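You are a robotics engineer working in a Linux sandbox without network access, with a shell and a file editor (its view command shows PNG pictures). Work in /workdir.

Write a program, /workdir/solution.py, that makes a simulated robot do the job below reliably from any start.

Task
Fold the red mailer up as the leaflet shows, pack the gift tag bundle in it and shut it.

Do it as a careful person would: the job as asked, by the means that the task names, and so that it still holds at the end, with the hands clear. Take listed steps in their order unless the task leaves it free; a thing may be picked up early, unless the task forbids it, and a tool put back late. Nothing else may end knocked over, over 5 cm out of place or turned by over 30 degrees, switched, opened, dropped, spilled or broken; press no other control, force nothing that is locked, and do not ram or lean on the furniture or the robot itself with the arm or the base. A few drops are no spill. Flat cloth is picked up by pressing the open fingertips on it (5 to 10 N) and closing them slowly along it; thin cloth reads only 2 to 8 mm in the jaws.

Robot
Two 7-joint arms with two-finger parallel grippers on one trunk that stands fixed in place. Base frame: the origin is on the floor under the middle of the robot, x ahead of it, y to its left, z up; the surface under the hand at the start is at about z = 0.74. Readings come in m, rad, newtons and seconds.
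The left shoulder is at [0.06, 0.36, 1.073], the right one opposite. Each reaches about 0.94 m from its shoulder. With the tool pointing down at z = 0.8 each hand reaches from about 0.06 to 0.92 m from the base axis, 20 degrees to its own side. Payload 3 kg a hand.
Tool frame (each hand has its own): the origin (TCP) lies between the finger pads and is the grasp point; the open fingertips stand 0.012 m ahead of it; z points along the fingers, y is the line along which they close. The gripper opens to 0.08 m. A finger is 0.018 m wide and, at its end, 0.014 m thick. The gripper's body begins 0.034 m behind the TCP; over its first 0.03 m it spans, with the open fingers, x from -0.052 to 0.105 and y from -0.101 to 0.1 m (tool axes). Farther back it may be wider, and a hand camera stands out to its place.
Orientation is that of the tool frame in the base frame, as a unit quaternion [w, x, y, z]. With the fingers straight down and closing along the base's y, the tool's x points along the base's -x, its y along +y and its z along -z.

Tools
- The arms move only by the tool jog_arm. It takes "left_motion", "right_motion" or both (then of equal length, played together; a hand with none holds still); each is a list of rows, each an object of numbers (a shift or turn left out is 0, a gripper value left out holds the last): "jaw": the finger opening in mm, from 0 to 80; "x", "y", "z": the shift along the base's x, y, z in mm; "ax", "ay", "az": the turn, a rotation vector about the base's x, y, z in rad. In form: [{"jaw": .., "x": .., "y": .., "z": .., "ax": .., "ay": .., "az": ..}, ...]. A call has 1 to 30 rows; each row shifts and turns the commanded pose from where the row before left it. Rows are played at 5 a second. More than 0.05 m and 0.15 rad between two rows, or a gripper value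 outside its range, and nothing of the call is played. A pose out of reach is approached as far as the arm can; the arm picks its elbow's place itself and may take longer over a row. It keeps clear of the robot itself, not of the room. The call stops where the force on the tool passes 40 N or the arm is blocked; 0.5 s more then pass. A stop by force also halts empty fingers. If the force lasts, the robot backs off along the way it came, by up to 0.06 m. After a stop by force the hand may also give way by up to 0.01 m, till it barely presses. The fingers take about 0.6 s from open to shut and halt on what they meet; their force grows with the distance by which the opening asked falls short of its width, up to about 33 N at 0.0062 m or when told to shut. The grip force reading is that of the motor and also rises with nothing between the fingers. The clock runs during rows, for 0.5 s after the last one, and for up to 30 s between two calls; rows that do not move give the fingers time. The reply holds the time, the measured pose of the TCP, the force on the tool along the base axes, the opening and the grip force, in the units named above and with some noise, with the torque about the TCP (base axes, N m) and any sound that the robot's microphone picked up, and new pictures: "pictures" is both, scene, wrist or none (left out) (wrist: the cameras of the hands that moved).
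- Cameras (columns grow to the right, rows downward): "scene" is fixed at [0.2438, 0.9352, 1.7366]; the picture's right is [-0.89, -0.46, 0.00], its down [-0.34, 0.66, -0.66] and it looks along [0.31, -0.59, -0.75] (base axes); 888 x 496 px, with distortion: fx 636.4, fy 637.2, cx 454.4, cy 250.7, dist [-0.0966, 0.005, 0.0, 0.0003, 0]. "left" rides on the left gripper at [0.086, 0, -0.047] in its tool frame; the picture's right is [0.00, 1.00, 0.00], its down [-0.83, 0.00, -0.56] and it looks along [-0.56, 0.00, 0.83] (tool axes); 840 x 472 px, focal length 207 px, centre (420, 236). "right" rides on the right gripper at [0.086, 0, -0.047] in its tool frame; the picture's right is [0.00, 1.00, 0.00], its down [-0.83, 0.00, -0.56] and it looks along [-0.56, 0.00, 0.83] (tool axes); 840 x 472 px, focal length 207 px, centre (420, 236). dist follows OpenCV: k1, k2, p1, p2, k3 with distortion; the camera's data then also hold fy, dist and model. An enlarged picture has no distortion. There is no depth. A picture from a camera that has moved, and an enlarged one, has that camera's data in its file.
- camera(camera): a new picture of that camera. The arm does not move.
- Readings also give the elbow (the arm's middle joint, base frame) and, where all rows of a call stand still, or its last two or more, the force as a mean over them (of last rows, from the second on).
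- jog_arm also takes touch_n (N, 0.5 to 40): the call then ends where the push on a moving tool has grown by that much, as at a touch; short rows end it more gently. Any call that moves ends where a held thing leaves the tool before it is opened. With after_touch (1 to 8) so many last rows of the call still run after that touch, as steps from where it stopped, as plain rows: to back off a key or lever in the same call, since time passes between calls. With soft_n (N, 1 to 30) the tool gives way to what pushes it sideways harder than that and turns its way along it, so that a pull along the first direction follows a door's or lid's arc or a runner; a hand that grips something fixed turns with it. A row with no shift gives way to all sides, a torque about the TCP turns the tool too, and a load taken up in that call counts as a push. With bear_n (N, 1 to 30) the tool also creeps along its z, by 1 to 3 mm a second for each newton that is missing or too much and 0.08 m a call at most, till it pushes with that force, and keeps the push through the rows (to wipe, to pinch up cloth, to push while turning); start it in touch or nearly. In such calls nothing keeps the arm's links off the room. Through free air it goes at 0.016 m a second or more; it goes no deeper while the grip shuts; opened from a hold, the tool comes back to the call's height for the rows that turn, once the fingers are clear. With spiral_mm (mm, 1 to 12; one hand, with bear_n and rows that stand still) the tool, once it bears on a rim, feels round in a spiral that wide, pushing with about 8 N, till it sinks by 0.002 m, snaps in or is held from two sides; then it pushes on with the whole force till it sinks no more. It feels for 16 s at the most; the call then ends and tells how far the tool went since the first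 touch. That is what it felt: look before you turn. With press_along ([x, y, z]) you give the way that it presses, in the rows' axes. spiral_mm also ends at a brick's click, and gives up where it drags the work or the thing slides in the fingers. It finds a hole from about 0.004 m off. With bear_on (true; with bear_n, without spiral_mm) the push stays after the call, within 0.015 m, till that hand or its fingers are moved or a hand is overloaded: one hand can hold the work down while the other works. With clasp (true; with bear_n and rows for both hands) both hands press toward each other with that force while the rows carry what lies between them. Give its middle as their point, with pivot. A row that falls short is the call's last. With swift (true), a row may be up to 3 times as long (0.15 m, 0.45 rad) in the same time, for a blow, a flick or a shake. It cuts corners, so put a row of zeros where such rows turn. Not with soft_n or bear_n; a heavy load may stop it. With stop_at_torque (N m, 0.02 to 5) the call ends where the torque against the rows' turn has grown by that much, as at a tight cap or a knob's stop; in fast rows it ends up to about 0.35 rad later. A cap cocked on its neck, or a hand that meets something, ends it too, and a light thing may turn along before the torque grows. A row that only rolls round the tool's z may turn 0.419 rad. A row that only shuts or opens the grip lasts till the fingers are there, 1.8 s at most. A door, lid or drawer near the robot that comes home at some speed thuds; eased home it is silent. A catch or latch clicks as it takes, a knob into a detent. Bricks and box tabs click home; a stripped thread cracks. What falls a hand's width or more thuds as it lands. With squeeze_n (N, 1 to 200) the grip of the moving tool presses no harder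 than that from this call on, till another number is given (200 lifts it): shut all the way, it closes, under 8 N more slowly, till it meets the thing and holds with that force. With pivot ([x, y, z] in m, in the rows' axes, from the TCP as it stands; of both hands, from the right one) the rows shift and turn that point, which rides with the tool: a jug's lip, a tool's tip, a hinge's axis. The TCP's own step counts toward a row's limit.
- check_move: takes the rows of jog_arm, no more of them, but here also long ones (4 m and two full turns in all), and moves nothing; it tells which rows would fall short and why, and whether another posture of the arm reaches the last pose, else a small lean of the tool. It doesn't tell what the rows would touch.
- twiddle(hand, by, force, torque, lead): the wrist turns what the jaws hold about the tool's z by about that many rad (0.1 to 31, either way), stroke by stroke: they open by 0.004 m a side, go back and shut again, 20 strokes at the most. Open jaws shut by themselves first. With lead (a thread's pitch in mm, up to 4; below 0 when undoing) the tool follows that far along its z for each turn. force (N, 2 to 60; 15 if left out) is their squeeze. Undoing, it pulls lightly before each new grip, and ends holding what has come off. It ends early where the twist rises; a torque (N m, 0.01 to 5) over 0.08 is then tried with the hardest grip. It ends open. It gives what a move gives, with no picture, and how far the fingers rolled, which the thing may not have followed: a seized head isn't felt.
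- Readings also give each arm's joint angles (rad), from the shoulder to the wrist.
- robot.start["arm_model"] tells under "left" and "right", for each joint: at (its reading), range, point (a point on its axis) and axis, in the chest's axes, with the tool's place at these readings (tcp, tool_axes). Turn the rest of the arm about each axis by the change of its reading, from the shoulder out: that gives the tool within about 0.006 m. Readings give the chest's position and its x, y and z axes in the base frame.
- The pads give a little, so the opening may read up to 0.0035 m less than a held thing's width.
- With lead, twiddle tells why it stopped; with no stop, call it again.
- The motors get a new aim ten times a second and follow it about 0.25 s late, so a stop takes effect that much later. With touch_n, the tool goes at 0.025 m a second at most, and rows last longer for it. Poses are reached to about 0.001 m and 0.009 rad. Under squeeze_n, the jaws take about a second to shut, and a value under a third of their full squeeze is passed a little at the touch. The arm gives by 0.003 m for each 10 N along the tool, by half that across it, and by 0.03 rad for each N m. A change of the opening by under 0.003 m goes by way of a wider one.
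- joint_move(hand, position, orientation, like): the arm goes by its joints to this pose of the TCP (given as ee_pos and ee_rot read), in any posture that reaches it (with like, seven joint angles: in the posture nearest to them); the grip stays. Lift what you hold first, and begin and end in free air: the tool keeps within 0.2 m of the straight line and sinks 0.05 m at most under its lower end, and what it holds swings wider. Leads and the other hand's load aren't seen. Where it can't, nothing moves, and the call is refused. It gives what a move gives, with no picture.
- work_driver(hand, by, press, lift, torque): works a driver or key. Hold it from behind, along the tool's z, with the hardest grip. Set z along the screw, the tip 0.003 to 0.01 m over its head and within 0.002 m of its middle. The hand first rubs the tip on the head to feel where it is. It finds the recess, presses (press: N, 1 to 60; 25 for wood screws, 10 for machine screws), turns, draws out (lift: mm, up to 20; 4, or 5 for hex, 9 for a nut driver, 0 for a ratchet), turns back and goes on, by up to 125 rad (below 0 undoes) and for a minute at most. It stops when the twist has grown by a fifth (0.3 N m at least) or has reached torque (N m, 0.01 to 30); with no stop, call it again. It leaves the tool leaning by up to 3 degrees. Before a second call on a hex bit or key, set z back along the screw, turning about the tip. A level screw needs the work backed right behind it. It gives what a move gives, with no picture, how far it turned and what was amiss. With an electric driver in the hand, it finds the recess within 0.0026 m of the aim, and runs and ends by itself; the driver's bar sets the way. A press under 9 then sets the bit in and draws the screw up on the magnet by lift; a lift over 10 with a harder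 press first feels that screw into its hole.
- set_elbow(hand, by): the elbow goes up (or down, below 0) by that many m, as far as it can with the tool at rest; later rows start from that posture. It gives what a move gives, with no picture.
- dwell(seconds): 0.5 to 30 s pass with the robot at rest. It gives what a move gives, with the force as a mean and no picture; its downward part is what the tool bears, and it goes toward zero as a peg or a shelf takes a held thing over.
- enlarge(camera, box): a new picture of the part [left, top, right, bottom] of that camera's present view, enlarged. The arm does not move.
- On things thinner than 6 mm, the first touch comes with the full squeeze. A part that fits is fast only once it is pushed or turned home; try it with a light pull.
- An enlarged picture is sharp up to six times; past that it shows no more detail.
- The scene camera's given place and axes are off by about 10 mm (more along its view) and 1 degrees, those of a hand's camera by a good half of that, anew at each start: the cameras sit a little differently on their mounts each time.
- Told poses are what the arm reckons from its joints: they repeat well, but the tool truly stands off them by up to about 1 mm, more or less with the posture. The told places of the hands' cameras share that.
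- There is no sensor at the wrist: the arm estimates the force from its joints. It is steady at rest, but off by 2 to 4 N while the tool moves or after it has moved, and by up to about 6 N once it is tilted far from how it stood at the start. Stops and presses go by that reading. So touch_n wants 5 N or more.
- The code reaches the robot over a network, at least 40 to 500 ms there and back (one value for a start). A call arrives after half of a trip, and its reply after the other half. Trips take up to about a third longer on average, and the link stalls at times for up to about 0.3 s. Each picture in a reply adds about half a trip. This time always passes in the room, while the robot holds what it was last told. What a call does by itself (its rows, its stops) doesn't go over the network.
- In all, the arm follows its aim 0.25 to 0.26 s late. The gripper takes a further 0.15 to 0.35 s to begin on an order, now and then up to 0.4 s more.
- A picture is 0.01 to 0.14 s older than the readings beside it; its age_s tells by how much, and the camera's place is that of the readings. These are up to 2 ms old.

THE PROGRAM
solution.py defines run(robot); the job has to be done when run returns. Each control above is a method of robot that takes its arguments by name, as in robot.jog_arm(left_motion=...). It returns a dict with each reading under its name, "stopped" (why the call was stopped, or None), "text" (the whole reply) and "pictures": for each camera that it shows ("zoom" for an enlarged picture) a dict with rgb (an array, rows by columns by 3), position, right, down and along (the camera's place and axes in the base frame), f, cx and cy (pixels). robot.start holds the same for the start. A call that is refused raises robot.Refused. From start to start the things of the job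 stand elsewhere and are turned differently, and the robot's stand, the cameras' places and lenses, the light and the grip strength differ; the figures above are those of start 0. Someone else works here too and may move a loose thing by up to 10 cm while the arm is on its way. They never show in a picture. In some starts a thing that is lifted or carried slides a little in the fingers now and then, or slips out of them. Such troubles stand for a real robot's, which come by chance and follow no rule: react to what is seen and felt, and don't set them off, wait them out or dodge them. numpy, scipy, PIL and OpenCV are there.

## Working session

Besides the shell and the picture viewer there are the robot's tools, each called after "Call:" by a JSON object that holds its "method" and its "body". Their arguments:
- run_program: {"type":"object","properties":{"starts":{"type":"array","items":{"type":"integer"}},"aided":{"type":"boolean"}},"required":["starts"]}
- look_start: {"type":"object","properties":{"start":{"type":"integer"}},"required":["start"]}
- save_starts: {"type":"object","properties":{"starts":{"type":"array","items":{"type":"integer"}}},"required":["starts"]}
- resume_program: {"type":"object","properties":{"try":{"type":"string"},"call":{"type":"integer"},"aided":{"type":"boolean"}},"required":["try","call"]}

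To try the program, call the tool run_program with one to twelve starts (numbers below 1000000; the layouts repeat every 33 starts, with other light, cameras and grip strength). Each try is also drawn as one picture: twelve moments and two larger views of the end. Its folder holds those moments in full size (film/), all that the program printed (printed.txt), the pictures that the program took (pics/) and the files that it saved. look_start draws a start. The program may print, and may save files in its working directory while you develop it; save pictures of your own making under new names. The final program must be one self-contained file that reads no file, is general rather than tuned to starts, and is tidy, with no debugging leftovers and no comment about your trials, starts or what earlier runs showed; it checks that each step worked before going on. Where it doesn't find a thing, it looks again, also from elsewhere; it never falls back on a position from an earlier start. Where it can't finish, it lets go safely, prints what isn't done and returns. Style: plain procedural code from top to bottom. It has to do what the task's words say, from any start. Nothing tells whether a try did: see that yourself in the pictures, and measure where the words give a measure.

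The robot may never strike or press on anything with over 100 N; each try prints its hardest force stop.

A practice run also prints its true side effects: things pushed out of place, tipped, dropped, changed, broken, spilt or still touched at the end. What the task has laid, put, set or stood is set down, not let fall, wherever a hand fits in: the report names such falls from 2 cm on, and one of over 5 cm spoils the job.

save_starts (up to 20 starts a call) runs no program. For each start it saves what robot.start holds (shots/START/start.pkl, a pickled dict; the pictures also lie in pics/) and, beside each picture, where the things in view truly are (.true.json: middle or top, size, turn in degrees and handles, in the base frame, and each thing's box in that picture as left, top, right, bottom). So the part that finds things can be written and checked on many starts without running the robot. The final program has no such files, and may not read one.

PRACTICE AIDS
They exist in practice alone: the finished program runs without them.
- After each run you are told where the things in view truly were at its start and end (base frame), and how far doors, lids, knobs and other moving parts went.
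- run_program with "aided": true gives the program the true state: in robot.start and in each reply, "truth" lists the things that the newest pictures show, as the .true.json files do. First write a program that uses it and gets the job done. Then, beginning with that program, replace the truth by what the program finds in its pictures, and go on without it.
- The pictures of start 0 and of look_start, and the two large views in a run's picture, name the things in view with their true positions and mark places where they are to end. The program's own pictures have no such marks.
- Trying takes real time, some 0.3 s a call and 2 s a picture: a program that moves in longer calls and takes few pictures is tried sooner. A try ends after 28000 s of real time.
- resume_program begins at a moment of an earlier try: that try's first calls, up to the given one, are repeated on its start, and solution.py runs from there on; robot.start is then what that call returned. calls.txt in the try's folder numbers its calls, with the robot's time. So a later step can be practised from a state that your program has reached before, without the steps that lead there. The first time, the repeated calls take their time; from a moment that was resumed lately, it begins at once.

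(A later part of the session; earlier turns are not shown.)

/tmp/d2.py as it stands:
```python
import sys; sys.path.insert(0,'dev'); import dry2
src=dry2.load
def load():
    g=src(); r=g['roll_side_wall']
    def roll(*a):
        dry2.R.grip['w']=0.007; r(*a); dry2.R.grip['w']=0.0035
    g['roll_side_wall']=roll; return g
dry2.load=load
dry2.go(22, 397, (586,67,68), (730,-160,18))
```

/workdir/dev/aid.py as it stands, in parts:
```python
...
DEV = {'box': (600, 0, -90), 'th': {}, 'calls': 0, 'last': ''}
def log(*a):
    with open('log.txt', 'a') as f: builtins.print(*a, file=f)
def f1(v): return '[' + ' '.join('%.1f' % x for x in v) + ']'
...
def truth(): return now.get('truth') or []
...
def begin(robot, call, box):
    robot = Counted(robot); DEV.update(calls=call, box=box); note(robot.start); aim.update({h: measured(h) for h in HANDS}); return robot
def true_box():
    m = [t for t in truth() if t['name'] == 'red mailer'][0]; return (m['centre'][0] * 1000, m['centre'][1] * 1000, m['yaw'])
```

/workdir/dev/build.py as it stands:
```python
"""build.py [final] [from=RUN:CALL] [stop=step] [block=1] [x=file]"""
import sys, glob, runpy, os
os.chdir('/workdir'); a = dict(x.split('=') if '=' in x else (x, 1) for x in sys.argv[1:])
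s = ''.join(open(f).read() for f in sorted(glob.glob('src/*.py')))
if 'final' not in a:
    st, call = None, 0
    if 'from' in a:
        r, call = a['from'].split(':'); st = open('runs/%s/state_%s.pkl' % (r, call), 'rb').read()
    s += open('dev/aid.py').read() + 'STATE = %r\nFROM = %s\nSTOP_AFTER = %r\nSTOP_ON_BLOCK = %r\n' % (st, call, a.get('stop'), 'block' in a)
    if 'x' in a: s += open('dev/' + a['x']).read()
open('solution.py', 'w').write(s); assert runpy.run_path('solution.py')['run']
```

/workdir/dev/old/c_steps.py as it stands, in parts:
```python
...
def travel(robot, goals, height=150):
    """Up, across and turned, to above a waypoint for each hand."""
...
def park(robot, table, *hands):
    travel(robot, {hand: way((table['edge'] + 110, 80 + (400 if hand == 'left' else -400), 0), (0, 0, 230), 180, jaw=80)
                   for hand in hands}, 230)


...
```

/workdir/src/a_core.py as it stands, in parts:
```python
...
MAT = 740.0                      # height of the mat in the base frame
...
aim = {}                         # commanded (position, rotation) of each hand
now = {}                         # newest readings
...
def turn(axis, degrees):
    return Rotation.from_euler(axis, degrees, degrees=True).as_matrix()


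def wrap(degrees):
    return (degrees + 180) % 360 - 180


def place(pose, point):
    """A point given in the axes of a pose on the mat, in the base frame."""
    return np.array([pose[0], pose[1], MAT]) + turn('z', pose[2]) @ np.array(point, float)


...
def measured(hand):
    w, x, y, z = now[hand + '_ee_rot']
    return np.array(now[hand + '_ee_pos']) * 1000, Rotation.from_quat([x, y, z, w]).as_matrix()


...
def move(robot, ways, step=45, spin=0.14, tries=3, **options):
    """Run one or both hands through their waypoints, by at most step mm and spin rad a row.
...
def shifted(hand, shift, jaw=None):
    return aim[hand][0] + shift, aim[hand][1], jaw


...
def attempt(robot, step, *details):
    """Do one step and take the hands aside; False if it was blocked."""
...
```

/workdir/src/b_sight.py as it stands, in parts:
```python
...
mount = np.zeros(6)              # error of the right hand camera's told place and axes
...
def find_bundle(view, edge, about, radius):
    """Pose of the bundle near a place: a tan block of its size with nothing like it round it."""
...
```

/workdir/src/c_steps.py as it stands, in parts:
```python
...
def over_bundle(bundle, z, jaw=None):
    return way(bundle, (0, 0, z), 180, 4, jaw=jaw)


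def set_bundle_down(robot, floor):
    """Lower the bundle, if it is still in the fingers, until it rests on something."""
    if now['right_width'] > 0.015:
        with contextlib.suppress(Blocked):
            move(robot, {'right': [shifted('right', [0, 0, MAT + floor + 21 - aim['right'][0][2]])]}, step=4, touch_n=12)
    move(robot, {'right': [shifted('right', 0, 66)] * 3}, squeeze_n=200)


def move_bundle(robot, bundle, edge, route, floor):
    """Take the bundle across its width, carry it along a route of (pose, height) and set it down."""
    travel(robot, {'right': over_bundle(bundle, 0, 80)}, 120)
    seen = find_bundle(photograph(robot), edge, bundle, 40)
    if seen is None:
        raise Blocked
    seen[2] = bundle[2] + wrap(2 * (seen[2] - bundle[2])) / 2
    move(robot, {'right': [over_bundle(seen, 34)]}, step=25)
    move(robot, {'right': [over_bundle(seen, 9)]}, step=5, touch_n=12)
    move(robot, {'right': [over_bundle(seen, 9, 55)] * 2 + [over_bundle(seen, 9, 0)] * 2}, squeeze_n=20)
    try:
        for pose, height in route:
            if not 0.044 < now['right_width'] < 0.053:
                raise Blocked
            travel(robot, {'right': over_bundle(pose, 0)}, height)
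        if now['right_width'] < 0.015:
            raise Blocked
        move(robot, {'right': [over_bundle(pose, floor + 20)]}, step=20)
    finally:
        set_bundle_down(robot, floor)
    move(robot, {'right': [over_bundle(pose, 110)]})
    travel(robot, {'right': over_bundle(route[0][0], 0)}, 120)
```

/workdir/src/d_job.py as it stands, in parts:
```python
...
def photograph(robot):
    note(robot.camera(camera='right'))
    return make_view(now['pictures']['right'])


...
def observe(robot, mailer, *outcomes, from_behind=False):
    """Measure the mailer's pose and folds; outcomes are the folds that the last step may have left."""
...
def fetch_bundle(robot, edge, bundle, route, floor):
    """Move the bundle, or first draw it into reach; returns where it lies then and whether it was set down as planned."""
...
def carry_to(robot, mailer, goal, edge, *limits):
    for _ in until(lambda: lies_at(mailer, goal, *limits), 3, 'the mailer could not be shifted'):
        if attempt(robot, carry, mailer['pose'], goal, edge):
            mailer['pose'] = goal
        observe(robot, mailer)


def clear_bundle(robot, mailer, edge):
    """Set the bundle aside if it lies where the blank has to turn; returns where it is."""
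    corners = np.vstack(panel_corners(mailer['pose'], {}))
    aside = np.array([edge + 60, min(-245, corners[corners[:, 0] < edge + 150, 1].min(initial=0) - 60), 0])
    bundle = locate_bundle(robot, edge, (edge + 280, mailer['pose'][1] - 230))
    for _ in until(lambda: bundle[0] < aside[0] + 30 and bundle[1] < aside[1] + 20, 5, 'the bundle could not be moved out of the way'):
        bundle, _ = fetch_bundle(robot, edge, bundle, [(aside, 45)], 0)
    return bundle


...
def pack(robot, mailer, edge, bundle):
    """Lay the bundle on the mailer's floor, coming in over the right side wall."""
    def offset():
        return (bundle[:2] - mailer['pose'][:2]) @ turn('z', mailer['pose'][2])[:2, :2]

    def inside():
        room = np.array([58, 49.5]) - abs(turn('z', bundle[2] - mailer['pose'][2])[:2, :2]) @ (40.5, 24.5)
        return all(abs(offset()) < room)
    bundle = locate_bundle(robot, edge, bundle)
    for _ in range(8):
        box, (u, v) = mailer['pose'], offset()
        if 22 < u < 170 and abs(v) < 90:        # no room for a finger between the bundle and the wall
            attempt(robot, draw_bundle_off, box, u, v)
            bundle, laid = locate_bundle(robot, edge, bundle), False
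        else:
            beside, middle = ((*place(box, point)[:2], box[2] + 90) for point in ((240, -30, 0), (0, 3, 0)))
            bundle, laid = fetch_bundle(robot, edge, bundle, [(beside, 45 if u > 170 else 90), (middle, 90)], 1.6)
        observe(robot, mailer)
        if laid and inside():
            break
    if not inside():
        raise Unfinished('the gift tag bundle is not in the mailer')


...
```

```bash
cd /workdir; cat runs/072_start107/log.txt | cut -c1-320; cat runs/072_start107/joints.txt; tail -6 runs/072_start107/calls.txt
```

```text
* start [493 239 804][-1.04, 1.03, 1.25, 2.32, 1.95, -0.33, -3.33][272 564 1215] [638 19 766][0.18, 0.92, 0.4, 1.6, 0.17, 0.68, -1.71][348 -277 1202] None
*  > left hand out of reach, approached as far as the arm can: row 7 (row 7: joint 6, 7 at its end (1 is at the shoulder); short by 0.008 m and 0.0 rad)
*  > left hand out of reach, approached as far as the arm can: row 1 (row 1: joint 6, 7 at its end (1 is at the shoulder); short by 0.018 m and 0.035 rad)
* end [610 520 972][-0.29, 0.19, 0.01, 2.09, 0.0, 0.86, -1.07][195 400 1368] [630 -329 972][0.0, 0.18, 0.05, 2.1, -0.01, 0.86, -0.72][199 -355 1369] None
end #97 t=208 | bwa=85 fwa=89 l=-13 lfe=-35 rbe=-8 [0 0 1] y0 t0
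93 jog_arm travel [-1.23, 0.91, 1.59, 2.23, 2.45, -0.57, -3.64] [0.11, 0.58, 0.46, 1.63, 0.21, 0.96, -1.62]
94 jog_arm travel [-1.24, 0.9, 1.58, 2.24, 2.44, -0.57, -3.63] [0.09, 0.51, 0.44, 1.73, 0.22, 0.91, -1.56]
95 joint_move park [-0.29, 0.19, 0.01, 2.09, 0.0, 0.86, -1.07] [0.09, 0.51, 0.44, 1.73, 0.22, 0.91, -1.56]
96 joint_move park [-0.29, 0.19, 0.01, 2.09, 0.0, 0.86, -1.07] [0.0, 0.18, 0.05, 2.1, -0.01, 0.86, -0.72]
97 camera run [-0.29, 0.19, 0.01, 2.09, 0.0, 0.86, -1.07] [0.0, 0.18, 0.05, 2.1, -0.01, 0.86, -0.72]
92 196.5 s jog_arm
93 199.2 s jog_arm
94 200.5 s jog_arm
95 204.8 s joint_move
96 207.5 s joint_move
97 207.6 s camera
```

```bash
cd /workdir; python - <<'EOF'
s = open('src/c_steps.py').read()
old = s[s.index('def set_bundle_down('):]
new = '''def set_bundle_down(robot, floor):
    """Lower the bundle, if it is still in the fingers, until it rests on something."""
    if now['right_width'] > 0.015:
        with contextlib.suppress(Blocked):
            move(robot, {'right': [shifted('right', [0, 0, MAT + floor + 21 - aim['right'][0][2]])]}, step=4, tries=0, touch_n=12)
    move(robot, {'right': [shifted('right', 0, 66)] * 3}, squeeze_n=200)


def check_grip():
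    if not 0.044 < now['right_width'] < 0.053:
        raise Blocked


def move_bundle(robot, bundle, edge, route, floor):
    """Take the bundle across its width, carry it along a route of (pose, height of the fingertips) and set it down."""
    travel(robot, {'right': over_bundle(bundle, 0, 80)}, 120)
    seen = find_bundle(photograph(robot), edge, bundle, 40)
    if seen is None:
        raise Blocked
    seen[2] = bundle[2] + wrap(2 * (seen[2] - bundle[2])) / 2
    move(robot, {'right': [over_bundle(seen, 34)]}, step=25)
    move(robot, {'right': [over_bundle(seen, 9)]}, step=5, touch_n=12)
    move(robot, {'right': [over_bundle(seen, 9, 55)] * 2 + [over_bundle(seen, 9, 0)] * 2}, squeeze_n=20)
    (first, height), last = route[0], route[-1][0]
    try:
        check_grip()
        travel(robot, {'right': over_bundle(first, 0)}, height + 12)
        check_grip()
        move(robot, {'right': [*(over_bundle(*stop) for stop in route[1:]), over_bundle(last, floor + 20)]}, step=20, tries=0)
        check_grip()
    finally:
        set_bundle_down(robot, floor)
    move(robot, {'right': [over_bundle(last, 110)]})
    travel(robot, {'right': over_bundle(first, 0)}, 120)
'''
open('src/c_steps.py', 'w').write(s.replace(old, new))
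s = open('src/d_job.py').read()
s = s.replace("[(aside, 45)], 0)", "[(aside, 33)], 0)")
old = s[s.index("            beside, middle = ((*place"):s.index("        observe(robot, mailer)\n        if laid and inside()")]
new = '''            stops = [(240, -30, 33 if u > 170 else 78), (150, -18, 68), (38, -1, 68), (0, 3, 24)]
            if abs(u) < 80 and abs(v) < 50:     # within the walls already
                stops = stops[-1:]
            bundle, laid = fetch_bundle(robot, edge, bundle, [((*place(box, stop)[:2], box[2] + 90), stop[2]) for stop in stops], 1.6)
'''
s = s.replace(old, new).replace('"""Lay the bundle on the mailer\'s floor, coming in over the right side wall."""', '"""Lay the bundle on the mailer\'s floor, coming in low over the right side wall."""')
open('src/d_job.py', 'w').write(s)
EOF
cat > dev/x10.py <<'EOF'
def tb(tag=''):
    t = [t for t in truth() if t['name'] == 'gift tag bundle']; m = [t for t in truth() if t['name'] == 'red mailer']
    if not t: return log('* truth missing', len(t), len(m))
    b = DEV['box']; p, R = measured('right')
    log('*', tag, 'TRUE bundle uvz', f1(turn('z', b[2]).T @ (np.array(t[0]['centre']) * 1000 - place(b, (0, 0, 0)))), 'yaw %.0f tilt %.0f' % (wrap(2 * (t[0]['yaw'] - b[2] - 90)) / 2, t[0].get('tilt', -1)), 'in tool', f1(R.T @ (np.array(t[0]['centre']) * 1000 - p)), 'w %.1f' % (1000 * now['right_width']), 'box', f1(true_box()) if m else None)
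_locate = locate_bundle
def locate_bundle(*a):
    try: return _locate(*a)
    finally: tb()
def run(robot):
    box = (638, 18, -91); robot = begin(robot, 272, box); edge = DEV['edge'] = 397.5; mount[:] = 0.012, 2.738, 2.409, 0.568, -0.437, -0.189
    fixed = dict.fromkeys([(n, s) for n in ('outer', 'ridge', 'inner', 'front ear', 'back ear') for s in (1, -1)] + ['front'], 90); fixed['flap'] = 3
    mailer = dict(pose=box, folds={'back': 85, 'lid': 0, 'flap': 0, **fixed}, fixed=fixed)
    beside = (*place(box, (240, -30, 0))[:2], box[2] + 90)
    move(robot, {'right': [over_bundle(beside, 20)]}); set_bundle_down(robot, 0); park(robot, 'right')
    pack(robot, mailer, edge, np.array(beside)); log('* PACKED')
    for k in range(3):
        b = locate_bundle(robot, edge, mailer['pose'])
        attempt(robot, move_bundle, b, edge, [(beside, 78)], 0); observe(robot, mailer)
        pack(robot, mailer, edge, np.array(beside)); log('* PACKED')
    pack(robot, mailer, edge, np.array(mailer['pose'])); log('* PACKED')
EOF
python dev/build.py x=x10.py
```

```text
(no output)
```

Call:
{"method": "resume_program", "body": {"try": "067_start101", "call": 272, "aided": true}}

```text
start 101: the program ran to its end; ended at 909 s after 169 calls; force stops 0; side effects: none; picture: runs/073_start101/film.png
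truly, at the start (base frame, m): red mailer middle [0.529, 0.229, 0.741], turned 25.0 degrees; gift tag bundle middle [0.725, 0.016, 0.751], turned -122.0 degrees; red mailer inside top [0.528, 0.232, 0.742], turned 25.0 degrees; red mailer back wall middle [0.496, 0.3, 0.741], turned to -0.0 degrees (shut 90.0, open 0.0); red mailer left back ear middle [0.4, 0.253, 0.741], turned to 0.0 degrees (shut 90.0, open 0.0); red mailer lid middle [0.463, 0.37, 0.741], turned to -0.0 degrees (shut 90.0, open 0.0); red mailer left lid wing middle [0.375, 0.331, 0.741], turned to 0.0 degrees (shut 90.0, open 0.0); red mailer left outer wall middle [0.429, 0.182, 0.741], turned to -0.0 degrees (shut 90.0, open 0.0); red mailer tuck flap middle [0.432, 0.437, 0.741], turned to 0.0 degrees (shut 90.0, open 0.0); red mailer left wall top middle [0.404, 0.17, 0.741], turned to -0.0 degrees (shut 90.0, open 0.0); red mailer right lid wing middle [0.549, 0.412, 0.741], turned to 0.0 degrees (shut 90.0, open 0.0); red mailer right back ear middle [0.593, 0.344, 0.741], turned to 0.0 degrees (shut 90.0, open 0.0); red mailer left inner wall middle [0.38, 0.159, 0.741], turned to -0.0 degrees (shut 90.0, open 0.0); red mailer front wall middle [0.562, 0.158, 0.741], turned to 0.0 degrees (shut 90.0, open 0.0); red mailer left front ear middle [0.465, 0.114, 0.741], turned to -0.0 degrees (shut 90.0, open 0.0); red mailer right outer wall middle [0.63, 0.276, 0.741], turned to -0.0 degrees (shut 90.0, open 0.0)
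truly, at the end (base frame, m): red mailer middle [0.638, 0.019, 0.741], turned -91.0 degrees; gift tag bundle middle [0.643, 0.019, 0.753], turned 179.0 degrees; red mailer inside top [0.642, 0.019, 0.742], turned -91.0 degrees; reindeer hind leg middle [0.602, -0.439, 0.754], turned -90.0 degrees; reindeer foreleg middle [0.602, -0.497, 0.754], turned -90.0 degrees; red mailer right lid wing middle [0.7, -0.078, 0.845], turned to -1.3 degrees (shut 90.0, open 0.0); ribbed rest middle [0.602, -0.525, 0.746], turned 0.0 degrees; reindeer hind leg middle [0.602, -0.553, 0.754], turned -90.0 degrees; red mailer right wall top middle [0.637, -0.065, 0.791], turned to 88.1 degrees (shut 90.0, open 0.0); red mailer right outer wall middle [0.637, -0.067, 0.766], turned to 89.5 degrees (shut 90.0, open 0.0); red mailer right inner wall middle [0.637, -0.062, 0.767], turned to 92.2 degrees (shut 90.0, open 0.0); reindeer foreleg middle [0.602, -0.611, 0.754], turned -90.0 degrees; red mailer tuck flap middle [0.708, 0.018, 0.917], turned to 0.6 degrees (shut 90.0, open 0.0); red mailer lid middle [0.701, 0.018, 0.843], turned to -1.5 degrees (shut 90.0, open 0.0); red mailer front wall middle [0.585, 0.019, 0.766], turned to 90.1 degrees (shut 90.0, open 0.0); red mailer back wall middle [0.694, 0.018, 0.766], turned to 85.8 degrees (shut 90.0, open 0.0)
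truly, parts that move: red mailer back wall turns from 90 (shut) to 0 (open) degrees: -0 at the start, -0 to 85.8 on the way, 85.8 at the end; red mailer left back ear turns from 90 (shut) to 0 (open) degrees: 0 at the start, 0 to 89.4 on the way, 89.4 at the end; red mailer lid turns from 90 (shut) to 0 (open) degrees: -0 at the start, -1.5 to -0 on the way, -1.5 at the end; red mailer left lid wing turns from 90 (shut) to 0 (open) degrees: 0 at the start, 0 to 0 on the way, -0 at the end; red mailer left outer wall turns from 90 (shut) to 0 (open) degrees: -0 at the start, -0 to 89.4 on the way, 89.4 at the end; red mailer tuck flap turns from 90 (shut) to 0 (open) degrees: 0 at the start, 0 to 0.6 on the way, 0.6 at the end; red mailer left wall top turns from 90 (shut) to 0 (open) degrees: -0 at the start, -0 to 89.4 on the way, 89.4 at the end; red mailer right lid wing turns from 90 (shut) to 0 (open) degrees: 0 at the start, -1.3 to 0 on the way, -1.3 at the end
```

```bash
cd /workdir; cat runs/073_start101/log.txt | sed 's/| bwa.*rwat=[0-9]*/|/' | cut -c1-200
```

```text
  run:5 #273 t=610 R[240.3 -30.6 19.7] f[2 -0 -1] w48.7 | [0 0 1] y0 t0
  set_bundle_down:4 #274 t=612 R[240.1 -30.3 9.3] f[1 -0 1] w48.7 | [0 0 1] y0 t0
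  set_bundle_down:5 #275 t=613 R[240.2 -30.4 9.1] f[1 -0 1] | [0 0 1] y0 t0
* bundle #279 [603.0 -221.0 0.0] true [601 -222 751 -1]
*  TRUE bundle uvz [240.6 -32.8 11.0] yaw 0 tilt 0 in tool [-26.4 -0.2 241.6] w 79.8 box [638.0 18.0 -91.0]
* bundle #281 [605.0 -221.0 0.0] true [601 -222 751 -1]
  move_bundle:7 #282 t=624 R[239.5 -29.4 33.5] f[1 -0 1] | [0 0 1] y0 t0
  move_bundle:8 #283 t=626 R[239.4 -29.3 8.9] f[1 0 1] | [0 0 1] y0 t0
  move_bundle:9 #284 t=629 R[239.4 -29.3 8.9] f[1 0 1] w48.7 | [0 0 1] y0 t0
  move_bundle:15 #287 t=636 R[0.3 3.5 21.3] f[3 -1 0] w48.7 | [0 0 1] y0 t0
  set_bundle_down:4 #288 t=637 R[-0.1 3.0 10.8] f[3 -1 2] w48.7 | [0 0 1] y0 t0
  set_bundle_down:5 #289 t=639 R[-0.2 3.2 9.6] f[3 -1 1] | [0 0 1] y0 t0
  move_bundle:19 #290 t=640 R[0.5 2.8 109.0] f[1 -1 0] | [0 0 1] y0 t0
* bundle #295 [639.0 18.0 0.0] true [637 18 753 -2]
*  TRUE bundle uvz [0.0 -1.0 13.0] yaw -1 tilt 0 in tool [-25.7 -0.3 239.3] w 79.8 box [638.0 18.0 -91.0]
* seen #298 t=656 [640.1 18.0 -90.3] sh0.98 err[-0.0 -2.1 -0.7] back=89 lid=-5 |
* PACKED
* bundle #300 [638.0 18.0 0.0] true [637 18 753 -2]
*  TRUE bundle uvz [-0.0 -3.1 13.0] yaw -2 tilt 0 in tool [-24.9 1.5 239.6] w 79.8 box [638.0 18.0 -91.0]
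* bundle #302 [639.0 18.0 0.0] true [637 18 753 -2]
  move_bundle:7 #303 t=663 R[-0.2 -0.8 34.6] f[2 -1 2] | [-0 -2 1] y-1 t0
  move_bundle:8 #304 t=665 R[-0.2 -1.0 8.8] f[2 -0 2] | [-0 -2 1] y-1 t0
  move_bundle:9 #305 t=668 R[-0.1 -1.0 8.6] f[2 -1 2] w49.0 | [-0 -2 1] y-1 t0
  move_bundle:15 #308 t=672 R[239.0 -34.3 20.2] f[0 -2 0] w49.0 | [-0 -2 1] y-1 t0
  set_bundle_down:4 #309 t=674 R[239.3 -34.7 8.6] f[1 -2 1] w49.0 | [-0 -2 1] y-1 t0
  set_bundle_down:5 #310 t=675 R[239.4 -34.6 8.6] f[0 -2 2] | [-0 -2 1] y-1 t0
  move_bundle:19 #311 t=676 R[239.0 -35.0 109.8] f[2 -1 -0] | [-0 -2 1] y-1 t0
* seen #317 t=688 [640.1 17.8 -90.4] sh0.92 err[-0.2 -2.1 -0.6] back=89 lid=-5 |
* bundle #319 [604.6 -220.2 -2.0] true [602 -221 751 -3]
*  TRUE bundle uvz [239.1 -36.5 11.0] yaw -3 tilt 0 in tool [-25.2 1.8 241.4] w 80.1 box [638.0 18.0 -91.0]
* bundle #321 [604.8 -220.1 -2.1] true [602 -221 751 -3]
  move_bundle:7 #322 t=694 R[237.8 -33.4 33.7] f[0 -2 -0] | [-0 -2 1] y-1 t0
  move_bundle:8 #323 t=696 R[238.2 -33.5 8.5] f[1 -1 1] | [-0 -2 1] y-1 t0
  move_bundle:9 #324 t=700 R[238.4 -33.6 8.6] f[1 -1 1] w48.7 | [-0 -2 1] y-1 t0
  move_bundle:15 #327 t=706 R[-0.5 4.0 20.9] f[1 -1 -2] w48.7 | [-0 -2 1] y-1 t0
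  set_bundle_down:4 #328 t=707 R[-0.5 4.0 10.7] f[2 0 2] w48.7 | [-0 -2 1] y-1 t0
  set_bundle_down:5 #329 t=709 R[-0.4 4.0 9.8] f[2 0 -0] | [-0 -2 1] y-1 t0
  move_bundle:19 #330 t=710 R[-0.5 3.5 109.3] f[1 1 1] | [-0 -2 1] y-1 t0
* bundle #335 [640.9 17.6 -2.0] true [640 18 753 -1]
*  TRUE bundle uvz [-0.2 -0.1 13.0] yaw -1 tilt 0 in tool [-23.3 2.5 239.0] w 79.8 box [638.0 18.0 -91.0]
* seen #338 t=726 [640.4 18.0 -90.4] sh0.94 err[0.0 -2.4 -0.6] back=89 lid=-5 |
* PACKED
* bundle #340 [642.0 18.0 0.0] true [640 18 753 -1]
*  TRUE bundle uvz [0.0 -0.4 13.0] yaw -1 tilt 0 in tool [-26.3 0.1 239.9] w 79.8 box [638.0 18.0 -91.0]
* bundle #342 [641.0 18.0 0.0] true [640 18 753 -1]
  move_bundle:7 #343 t=734 R[-0.6 0.5 33.5] f[2 -0 1] | [0 -2 1] y-1 t0
  move_bundle:8 #344 t=735 R[-1.1 0.0 8.0] f[3 -1 1] | [0 -2 1] y-1 t0
  move_bundle:9 #345 t=738 R[-1.0 -0.1 7.7] f[2 -1 1] w48.7 | [-1 -2 1] y-1 t0
  move_bundle:15 #348 t=744 R[239.3 -35.0 20.0] f[0 -0 0] w48.7 | [-1 -2 1] y-1 t0
  set_bundle_down:4 #349 t=746 R[239.2 -34.9 8.3] f[0 -2 2] w48.7 | [-1 -2 1] y-1 t0
  set_bundle_down:5 #350 t=747 R[239.2 -34.9 8.4] f[0 -2 2] | [-1 -2 1] y-1 t0
  move_bundle:19 #351 t=749 R[239.2 -34.8 109.1] f[2 -0 0] | [-1 -2 1] y-1 t0
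* seen #357 t=760 [640.0 18.6 -90.3] sh0.95 err[-0.4 -2.0 -0.7] back=89 lid=-5 |
* bundle #359 [606.0 -221.0 0.0] true [604 -221 751 -1]
*  TRUE bundle uvz [239.8 -34.8 11.0] yaw -1 tilt 0 in tool [-25.9 1.2 242.3] w 79.8 box [638.0 19.0 -91.0]
* bundle #361 [607.0 -220.1 -1.9] true [604 -221 751 -1]
  move_bundle:7 #362 t=766 R[238.7 -30.9 34.0] f[3 -1 1] | [-0 -2 1] y-1 t0
  move_bundle:8 #363 t=768 R[238.8 -30.8 8.9] f[2 -0 2] | [-0 -2 1] y-1 t0
  move_bundle:9 #364 t=771 R[238.9 -30.8 9.0] f[2 -1 1] w48.7 | [-0 -2 1] y-1 t0
  move_bundle:15 #367 t=777 R[-0.6 4.0 21.9] f[4 -0 0] w48.7 | [-0 -2 1] y-1 t0
  set_bundle_down:4 #368 t=778 R[-0.5 4.2 11.1] f[1 1 3] w48.7 | [-0 -2 1] y-1 t0
  set_bundle_down:5 #369 t=780 R[-0.4 4.1 11.1] f[1 0 2] | [-0 -2 1] y-1 t0
  move_bundle:19 #370 t=781 R[-0.0 4.2 109.8] f[2 -1 0] | [-0 -2 1] y-1 t0
* bundle #375 [640.0 18.0 0.0] true [640 19 753 0]
*  TRUE bundle uvz [-0.4 0.0 13.0] yaw 0 tilt 0 in tool [-23.3 2.5 239.5] w 79.8 box [638.0 19.0 -91.0]
* seen #378 t=797 [640.2 18.6 -90.3] sh0.92 err[-0.4 -2.2 -0.7] back=89 lid=-5 |
* PACKED
* bundle #380 [641.0 19.0 0.0] true [640 19 753 0]
*  TRUE bundle uvz [-0.4 -0.2 13.0] yaw 0 tilt 0 in tool [-25.9 1.4 240.3] w 79.8 box [638.0 19.0 -91.0]
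* bundle #382 [641.3 18.6 1.9] true [640 19 753 0]
  move_bundle:7 #383 t=804 R[-0.5 2.3 33.3] f[2 0 -1] | [-0 -2 1] y-1 t0
  move_bundle:8 #384 t=806 R[-0.6 2.4 8.6] f[3 -1 1] | [-0 -2 1] y-1 t0
  move_bundle:9 #385 t=810 R[-0.3 2.3 8.5] f[2 -2 1] w49.0 | [-0 -2 1] y-1 t0
  move_bundle:15 #388 t=814 R[240.8 -35.5 19.5] f[2 -0 -0] w49.0 | [-0 -2 1] y-1 t0
  set_bundle_down:4 #389 t=816 R[240.4 -35.1 8.5] f[2 -1 1] w49.0 | [-0 -2 1] y-1 t0
  set_bundle_down:5 #390 t=817 R[240.4 -35.1 8.5] f[1 -1 1] | [-0 -2 1] y-1 t0
  move_bundle:19 #391 t=819 R[240.6 -35.9 110.5] f[1 -1 -0] | [-0 -2 1] y-1 t0
* seen #398 t=831 [640.4 19.5 -90.3] sh0.96 err[0.6 -2.4 -0.7] back=89 lid=-5 |
* bundle #400 [603.3 -220.2 -2.0] true [601 -221 751 -3]
*  TRUE bundle uvz [240.8 -38.0 11.0] yaw -3 tilt 0 in tool [-26.3 2.6 242.4] w 79.8 box [638.0 19.0 -91.0]
* bundle #402 [604.4 -220.1 -2.3] true [601 -221 751 -3]
  move_bundle:7 #403 t=838 R[240.5 -34.5 33.8] f[3 1 1] | [1 -2 1] y-1 t0
  move_bundle:8 #404 t=840 R[240.1 -34.6 8.7] f[2 -1 0] | [1 -2 1] y-1 t0
  move_bundle:9 #405 t=844 R[240.1 -34.6 8.8] f[2 -1 0] w48.7 | [1 -2 1] y-1 t0
  move_bundle:15 #408 t=850 R[0.5 2.3 21.4] f[3 -1 -0] w48.7 | [1 -2 1] y-1 t0
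  set_bundle_down:4 #409 t=851 R[0.3 2.9 10.5] f[2 0 1] w48.7 | [1 -2 1] y-1 t0
  set_bundle_down:5 #410 t=853 R[0.3 2.9 10.6] f[2 -0 1] | [1 -2 1] y-1 t0
  move_bundle:19 #411 t=854 R[1.2 2.5 109.8] f[2 -1 -1] | [1 -2 1] y-1 t0
* bundle #416 [641.0 19.0 0.0] true [640 19 753 -1]
*  TRUE bundle uvz [0.5 -0.4 13.0] yaw -1 tilt 0 in tool [-24.7 1.7 239.9] w 79.8 box [638.0 19.0 -91.0]
* seen #419 t=870 [640.4 19.0 -90.4] sh0.94 err[-0.0 -2.4 -0.6] back=89 lid=-5 |
* PACKED
* bundle #421 [644.0 19.0 0.0] true [640 19 753 -1]
*  TRUE bundle uvz [-0.0 -0.4 13.0] yaw -1 tilt 0 in tool [-27.9 0.5 240.1] w 79.8 box [638.0 19.0 -91.0]
* bundle #423 [641.0 19.0 0.0] true [640 19 753 -1]
  move_bundle:7 #424 t=878 R[0.1 0.4 33.9] f[1 1 0] | [-0 -2 1] y-1 t0
  move_bundle:8 #425 t=879 R[0.5 0.7 8.3] f[3 -1 1] | [-0 -2 1] y-1 t0
  move_bundle:9 #426 t=883 R[0.5 0.7 8.3] f[3 -2 2] w48.7 | [-0 -2 1] y-1 t0
  move_bundle:15 #429 t=886 R[-0.1 3.4 21.0] f[3 1 1] w48.7 | [-0 -2 1] y-1 t0
  set_bundle_down:4 #430 t=888 R[0.0 3.3 10.2] f[2 1 1] w48.7 | [-0 -2 1] y-1 t0
  set_bundle_down:5 #431 t=890 R[0.0 3.3 10.3] f[2 0 1] | [-0 -2 1] y-1 t0
  move_bundle:19 #432 t=891 R[0.2 3.2 109.3] f[2 -1 1] | [-0 -2 1] y-1 t0
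* bundle #437 [646.0 19.0 0.0] true [643 19 753 -1]
*  TRUE bundle uvz [-0.0 2.6 13.0] yaw -1 tilt 0 in tool [-27.5 3.0 239.4] w 79.8 box [638.0 19.0 -91.0]
* seen #441 t=909 [639.8 19.2 -90.3] sh0.98 err[0.2 -1.8 -0.7] back=89 lid=-5 |
* PACKED
```

```bash
cd /workdir; sed -i 's/(38, -1, 68)/(38, 2, 68)/' src/d_job.py; python dev/build.py final; python /tmp/d2.py 2>&1 | tail -3 | cut -c1-200; python -m pyflakes solution.py 2>&1 | head; wc -l solution.py
```

```text
!! roll_side_wall:14<roll:1<close_side:9: arms=16(block/body)
The mailer is folded, packed and shut.
t=683 calls 306
python3.13: No module named pyflakes
1023 solution.py
```

Call:
{"method": "run_program", "body": {"starts": [112,113,114,115,116,117,118,119,120,121,122,123]}}

```text
start 112: the program ran to its end; ended at 751 s after 311 calls; force stops 0; side effects: none; picture: runs/074_start112/film.png
truly, at the start (base frame, m): red mailer middle [0.554, 0.076, 0.741], turned -118.0 degrees; gift tag bundle middle [0.743, -0.147, 0.751], turned 67.0 degrees; red mailer inside top [0.557, 0.074, 0.742], turned -118.0 degrees; red mailer left front ear middle [0.536, 0.206, 0.741], turned to -0.0 degrees (shut 90.0, open 0.0); red mailer front wall middle [0.485, 0.113, 0.741], turned to 0.0 degrees (shut 90.0, open 0.0); red mailer left outer wall middle [0.606, 0.174, 0.741], turned to -0.0 degrees (shut 90.0, open 0.0); red mailer left wall top middle [0.619, 0.198, 0.741], turned to 0.0 degrees (shut 90.0, open 0.0); red mailer left inner wall middle [0.631, 0.222, 0.741], turned to 0.0 degrees (shut 90.0, open 0.0); red mailer right front ear middle [0.436, 0.018, 0.741], turned to -0.0 degrees (shut 90.0, open 0.0); red mailer left back ear middle [0.672, 0.134, 0.741],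 turned to 0.0 degrees (shut 90.0, open 0.0); red mailer back wall middle [0.623, 0.039, 0.741], turned to -0.0 degrees (shut 90.0, open 0.0); red mailer right outer wall middle [0.501, -0.022, 0.741], turned to -0.0 degrees (shut 90.0, open 0.0); red mailer right lid wing middle [0.648, -0.083, 0.741], turned to 0.0 degrees (shut 90.0, open 0.0); red mailer right wall top middle [0.489, -0.046, 0.741], turned to 0.0 degrees (shut 90.0, open 0.0); red mailer right back ear middle [0.571, -0.054, 0.741], turned to 0.0 degrees (shut 90.0, open 0.0); red mailer right inner wall middle [0.476, -0.07, 0.741], turned to 0.0 degrees (shut 90.0, open 0.0)
truly, at the end (base frame, m): red mailer middle [0.513, 0.011, 0.741], turned 0.0 degrees; gift tag bundle middle [0.514, 0.014, 0.753], turned 91.0 degrees; red mailer inside top [0.513, 0.015, 0.742], turned 0.0 degrees; brush tree middle [0.647, 0.725, 0.78], turned -90.0 degrees; brush tree middle [0.562, 0.735, 0.78], turned -90.0 degrees; lamp post middle [0.467, 0.755, 0.778], turned -90.0 degrees; reindeer hind leg middle [0.552, -0.589, 0.754], turned -90.0 degrees; red mailer front wall middle [0.513, -0.043, 0.766], turned to 89.5 degrees (shut 90.0, open 0.0); red mailer tuck flap middle [0.513, -0.041, 0.765], turned to 88.2 degrees (shut 90.0, open 0.0); red mailer right front ear middle [0.597, -0.02, 0.765], turned to 89.5 degrees (shut 90.0, open 0.0); red mailer right wall top middle [0.597, 0.011, 0.791], turned to 90.5 degrees (shut 90.0, open 0.0); red mailer right lid wing middle [0.587, 0.01, 0.771], turned to 102.5 degrees (shut 90.0, open 0.0); red mailer right outer wall middle [0.599, 0.011, 0.766], turned to 89.5 degrees (shut 90.0, open 0.0); red mailer right inner wall middle [0.594, 0.011, 0.766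], turned to 88.7 degrees (shut 90.0, open 0.0); red mailer lid middle [0.513, 0.011, 0.789], turned to 91.3 degrees (shut 90.0, open 0.0); ribbed rest middle [0.552, -0.675, 0.746], turned 0.0 degrees
truly, parts that move: red mailer left front ear turns from 90 (shut) to 0 (open) degrees: -0 at the start, -71.6 to 161.6 on the way, 89.5 at the end; red mailer front wall turns from 90 (shut) to 0 (open) degrees: 0 at the start, 0 to 161.1 on the way, 89.5 at the end; red mailer left outer wall turns from 90 (shut) to 0 (open) degrees: -0 at the start, -0 to 90.5 on the way, 89.5 at the end; red mailer left wall top turns from 90 (shut) to 0 (open) degrees: 0 at the start, 0 to 101 on the way, 88.5 at the end; red mailer left inner wall turns from 90 (shut) to 0 (open) degrees: 0 at the start, 0 to 97.6 on the way, 90.6 at the end; red mailer right front ear turns from 90 (shut) to 0 (open) degrees: -0 at the start, -69.3 to 160.1 on the way, 89.5 at the end; red mailer left back ear turns from 90 (shut) to 0 (open) degrees: 0 at the start, -32.2 to 151.6 on the way, 89.5 at the end; red mailer back wall turns from 90 (shut) to 0 (open) degrees: -0 at the start, -0.1 to 154.1 on the way, 91 at the end
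The mailer is folded, packed and shut.

start 113: the program ran to its end; ended at 663 s after 299 calls; force stops 0; side effects: none; picture: runs/074_start113/film.png
truly, at the start (base frame, m): red mailer middle [0.534, 0.185, 0.741], turned -87.0 degrees; gift tag bundle middle [0.668, -0.098, 0.751], turned -52.0 degrees; red mailer inside top [0.538, 0.185, 0.742], turned -87.0 degrees; red mailer left wall top middle [0.527, 0.323, 0.741], turned to 0.0 degrees (shut 90.0, open 0.0); red mailer left inner wall middle [0.526, 0.35, 0.741], turned to 0.0 degrees (shut 90.0, open 0.0); red mailer left outer wall middle [0.529, 0.296, 0.741], turned to -0.0 degrees (shut 90.0, open 0.0); red mailer left front ear middle [0.452, 0.287, 0.741], turned to -0.0 degrees (shut 90.0, open 0.0); red mailer right inner wall middle [0.542, 0.02, 0.741], turned to 0.0 degrees (shut 90.0, open 0.0); red mailer left back ear middle [0.606, 0.295, 0.741], turned to 0.0 degrees (shut 90.0, open 0.0); red mailer right wall top middle [0.541, 0.047, 0.741], turned to 0.0 degrees (shut 90.0, open 0.0); red mailer front wall middle [0.456, 0.181, 0.741], turned to 0.0 degrees (shut 90.0, open 0.0); red mailer right outer wall middle [0.54, 0.074, 0.741], turned to -0.0 degrees (shut 90.0, open 0.0); red mailer back wall middle [0.613, 0.189, 0.741], turned to -0.0 degrees (shut 90.0, open 0.0); red mailer right front ear middle [0.463, 0.075, 0.741], turned to -0.0 degrees (shut 90.0, open 0.0); red mailer left lid wing middle [0.687, 0.289, 0.741], turned to 0.0 degrees (shut 90.0, open 0.0); red mailer right back ear middle [0.616, 0.082, 0.741], turned to 0.0 degrees (shut 90.0, open 0.0)
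truly, at the end (base frame, m): red mailer middle [0.563, 0.013, 0.741], turned -1.0 degrees; gift tag bundle middle [0.564, 0.016, 0.753], turned 90.0 degrees; red mailer inside top [0.563, 0.017, 0.742], turned -1.0 degrees; reindeer hind leg middle [0.602, -0.49, 0.754], turned -90.0 degrees; reindeer foreleg middle [0.602, -0.547, 0.754], turned -90.0 degrees; ribbed rest middle [0.602, -0.575, 0.746], turned 0.0 degrees; reindeer hind leg middle [0.602, -0.604, 0.754], turned -90.0 degrees; red mailer front wall middle [0.563, -0.04, 0.766], turned to 90.3 degrees (shut 90.0, open 0.0); red mailer tuck flap middle [0.563, -0.038, 0.765], turned to 87.2 degrees (shut 90.0, open 0.0); red mailer right front ear middle [0.646, -0.018, 0.764], turned to 89.5 degrees (shut 90.0, open 0.0); brush tree middle [0.612, 0.835, 0.78], turned -90.0 degrees; brush tree middle [0.697, 0.825, 0.78], turned -90.0 degrees; red mailer right wall top middle [0.647, 0.012, 0.791], turned to 87.9 degrees (shut 90.0, open 0.0); red mailer lid middle [0.563, 0.014, 0.789], turned to 92.2 degrees (shut 90.0, open 0.0); red mailer right lid wing middle [0.638, 0.012, 0.771], turned to 99.3 degrees (shut 90.0, open 0.0); red mailer right inner wall middle [0.644, 0.012, 0.767], turned to 91.4 degrees (shut 90.0, open 0.0)
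truly, parts that move: red mailer left wall top turns from 90 (shut) to 0 (open) degrees: 0 at the start, 0 to 101 on the way, 89 at the end; red mailer left inner wall turns from 90 (shut) to 0 (open) degrees: 0 at the start, 0 to 101 on the way, 90.2 at the end; red mailer left outer wall turns from 90 (shut) to 0 (open) degrees: -0 at the start, -0 to 90.5 on the way, 89.5 at the end; red mailer left front ear turns from 90 (shut) to 0 (open) degrees: -0 at the start, -56.6 to 158.4 on the way, 89.5 at the end; red mailer right inner wall turns from 90 (shut) to 0 (open) degrees: 0 at the start, 0 to 106.9 on the way, 91.4 at the end; red mailer left back ear turns from 90 (shut) to 0 (open) degrees: 0 at the start, -27.5 to 151.8 on the way, 89.5 at the end; red mailer right wall top turns from 90 (shut) to 0 (open) degrees: 0 at the start, 0 to 101.6 on the way, 87.9 at the end; red mailer front wall turns from 90 (shut) to 0 (open) degrees: 0 at the start, -0.1 to 156.9 on the way, 90.3 at the end
The mailer is folded, packed and shut.

start 114: the program ran to its end; ended at 719 s after 321 calls; force stops 0; side effects: none; picture: runs/074_start114/film.png
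truly, at the start (base frame, m): red mailer middle [0.595, 0.052, 0.741], turned -17.0 degrees; gift tag bundle middle [0.664, -0.204, 0.751], turned 82.0 degrees; red mailer inside top [0.596, 0.056, 0.742], turned -17.0 degrees; red mailer left back ear middle [0.515, 0.156, 0.741], turned to 0.0 degrees (shut 90.0, open 0.0); red mailer left lid wing middle [0.549, 0.231, 0.741], turned to 0.0 degrees (shut 90.0, open 0.0); red mailer left outer wall middle [0.489, 0.084, 0.741], turned to -0.0 degrees (shut 90.0, open 0.0); red mailer left wall top middle [0.463, 0.092, 0.741], turned to 0.0 degrees (shut 90.0, open 0.0); red mailer left inner wall middle [0.437, 0.1, 0.741], turned to 0.0 degrees (shut 90.0, open 0.0); red mailer back wall middle [0.618, 0.127, 0.741], turned to -0.0 degrees (shut 90.0, open 0.0); red mailer lid middle [0.64, 0.201, 0.741], turned to -0.0 degrees (shut 90.0, open 0.0); red mailer left front ear middle [0.471, 0.009, 0.741], turned to -0.0 degrees (shut 90.0, open 0.0); red mailer front wall middle [0.572, -0.023, 0.741], turned to 0.0 degrees (shut 90.0, open 0.0); red mailer tuck flap middle [0.662, 0.272, 0.741], turned to -0.0 degrees (shut 90.0, open 0.0); red mailer right front ear middle [0.675, -0.053, 0.741], turned to -0.0 degrees (shut 90.0, open 0.0); red mailer right back ear middle [0.719, 0.094, 0.741], turned to 0.0 degrees (shut 90.0, open 0.0); red mailer right lid wing middle [0.733, 0.175, 0.741], turned to 0.0 degrees (shut 90.0, open 0.0)
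truly, at the end (base frame, m): red mailer middle [0.565, 0.012, 0.741], turned 1.0 degrees; gift tag bundle middle [0.566, 0.016, 0.753], turned 92.0 degrees; red mailer inside top [0.565, 0.016, 0.742], turned 1.0 degrees; brush tree middle [0.612, 0.735, 0.78], turned -90.0 degrees; brush tree middle [0.697, 0.725, 0.78], turned -90.0 degrees; lamp post middle [0.517, 0.755, 0.778], turned -90.0 degrees; red mailer front wall middle [0.566, -0.042, 0.766], turned to 89.7 degrees (shut 90.0, open 0.0); red mailer tuck flap middle [0.566, -0.04, 0.765], turned to 87.9 degrees (shut 90.0, open 0.0); red mailer right front ear middle [0.649, -0.017, 0.765], turned to 89.5 degrees (shut 90.0, open 0.0); reindeer foreleg middle [0.602, -0.647, 0.754], turned -90.0 degrees; red mailer right wall top middle [0.649, 0.014, 0.791], turned to 88.7 degrees (shut 90.0, open 0.0); red mailer lid middle [0.565, 0.012, 0.789], turned to 91.5 degrees (shut 90.0, open 0.0); red mailer right lid wing middle [0.639, 0.013, 0.771], turned to 99.6 degrees (shut 90.0, open 0.0); red mailer right inner wall middle [0.646, 0.014, 0.767], turned to 90.5 degrees (shut 90.0, open 0.0); red mailer right outer wall middle [0.651, 0.014, 0.766], turned to 89.5 degrees (shut 90.0, open 0.0); red mailer left front ear middle [0.482, -0.02, 0.765], turned to 89.5 degrees (shut 90.0, open 0.0)
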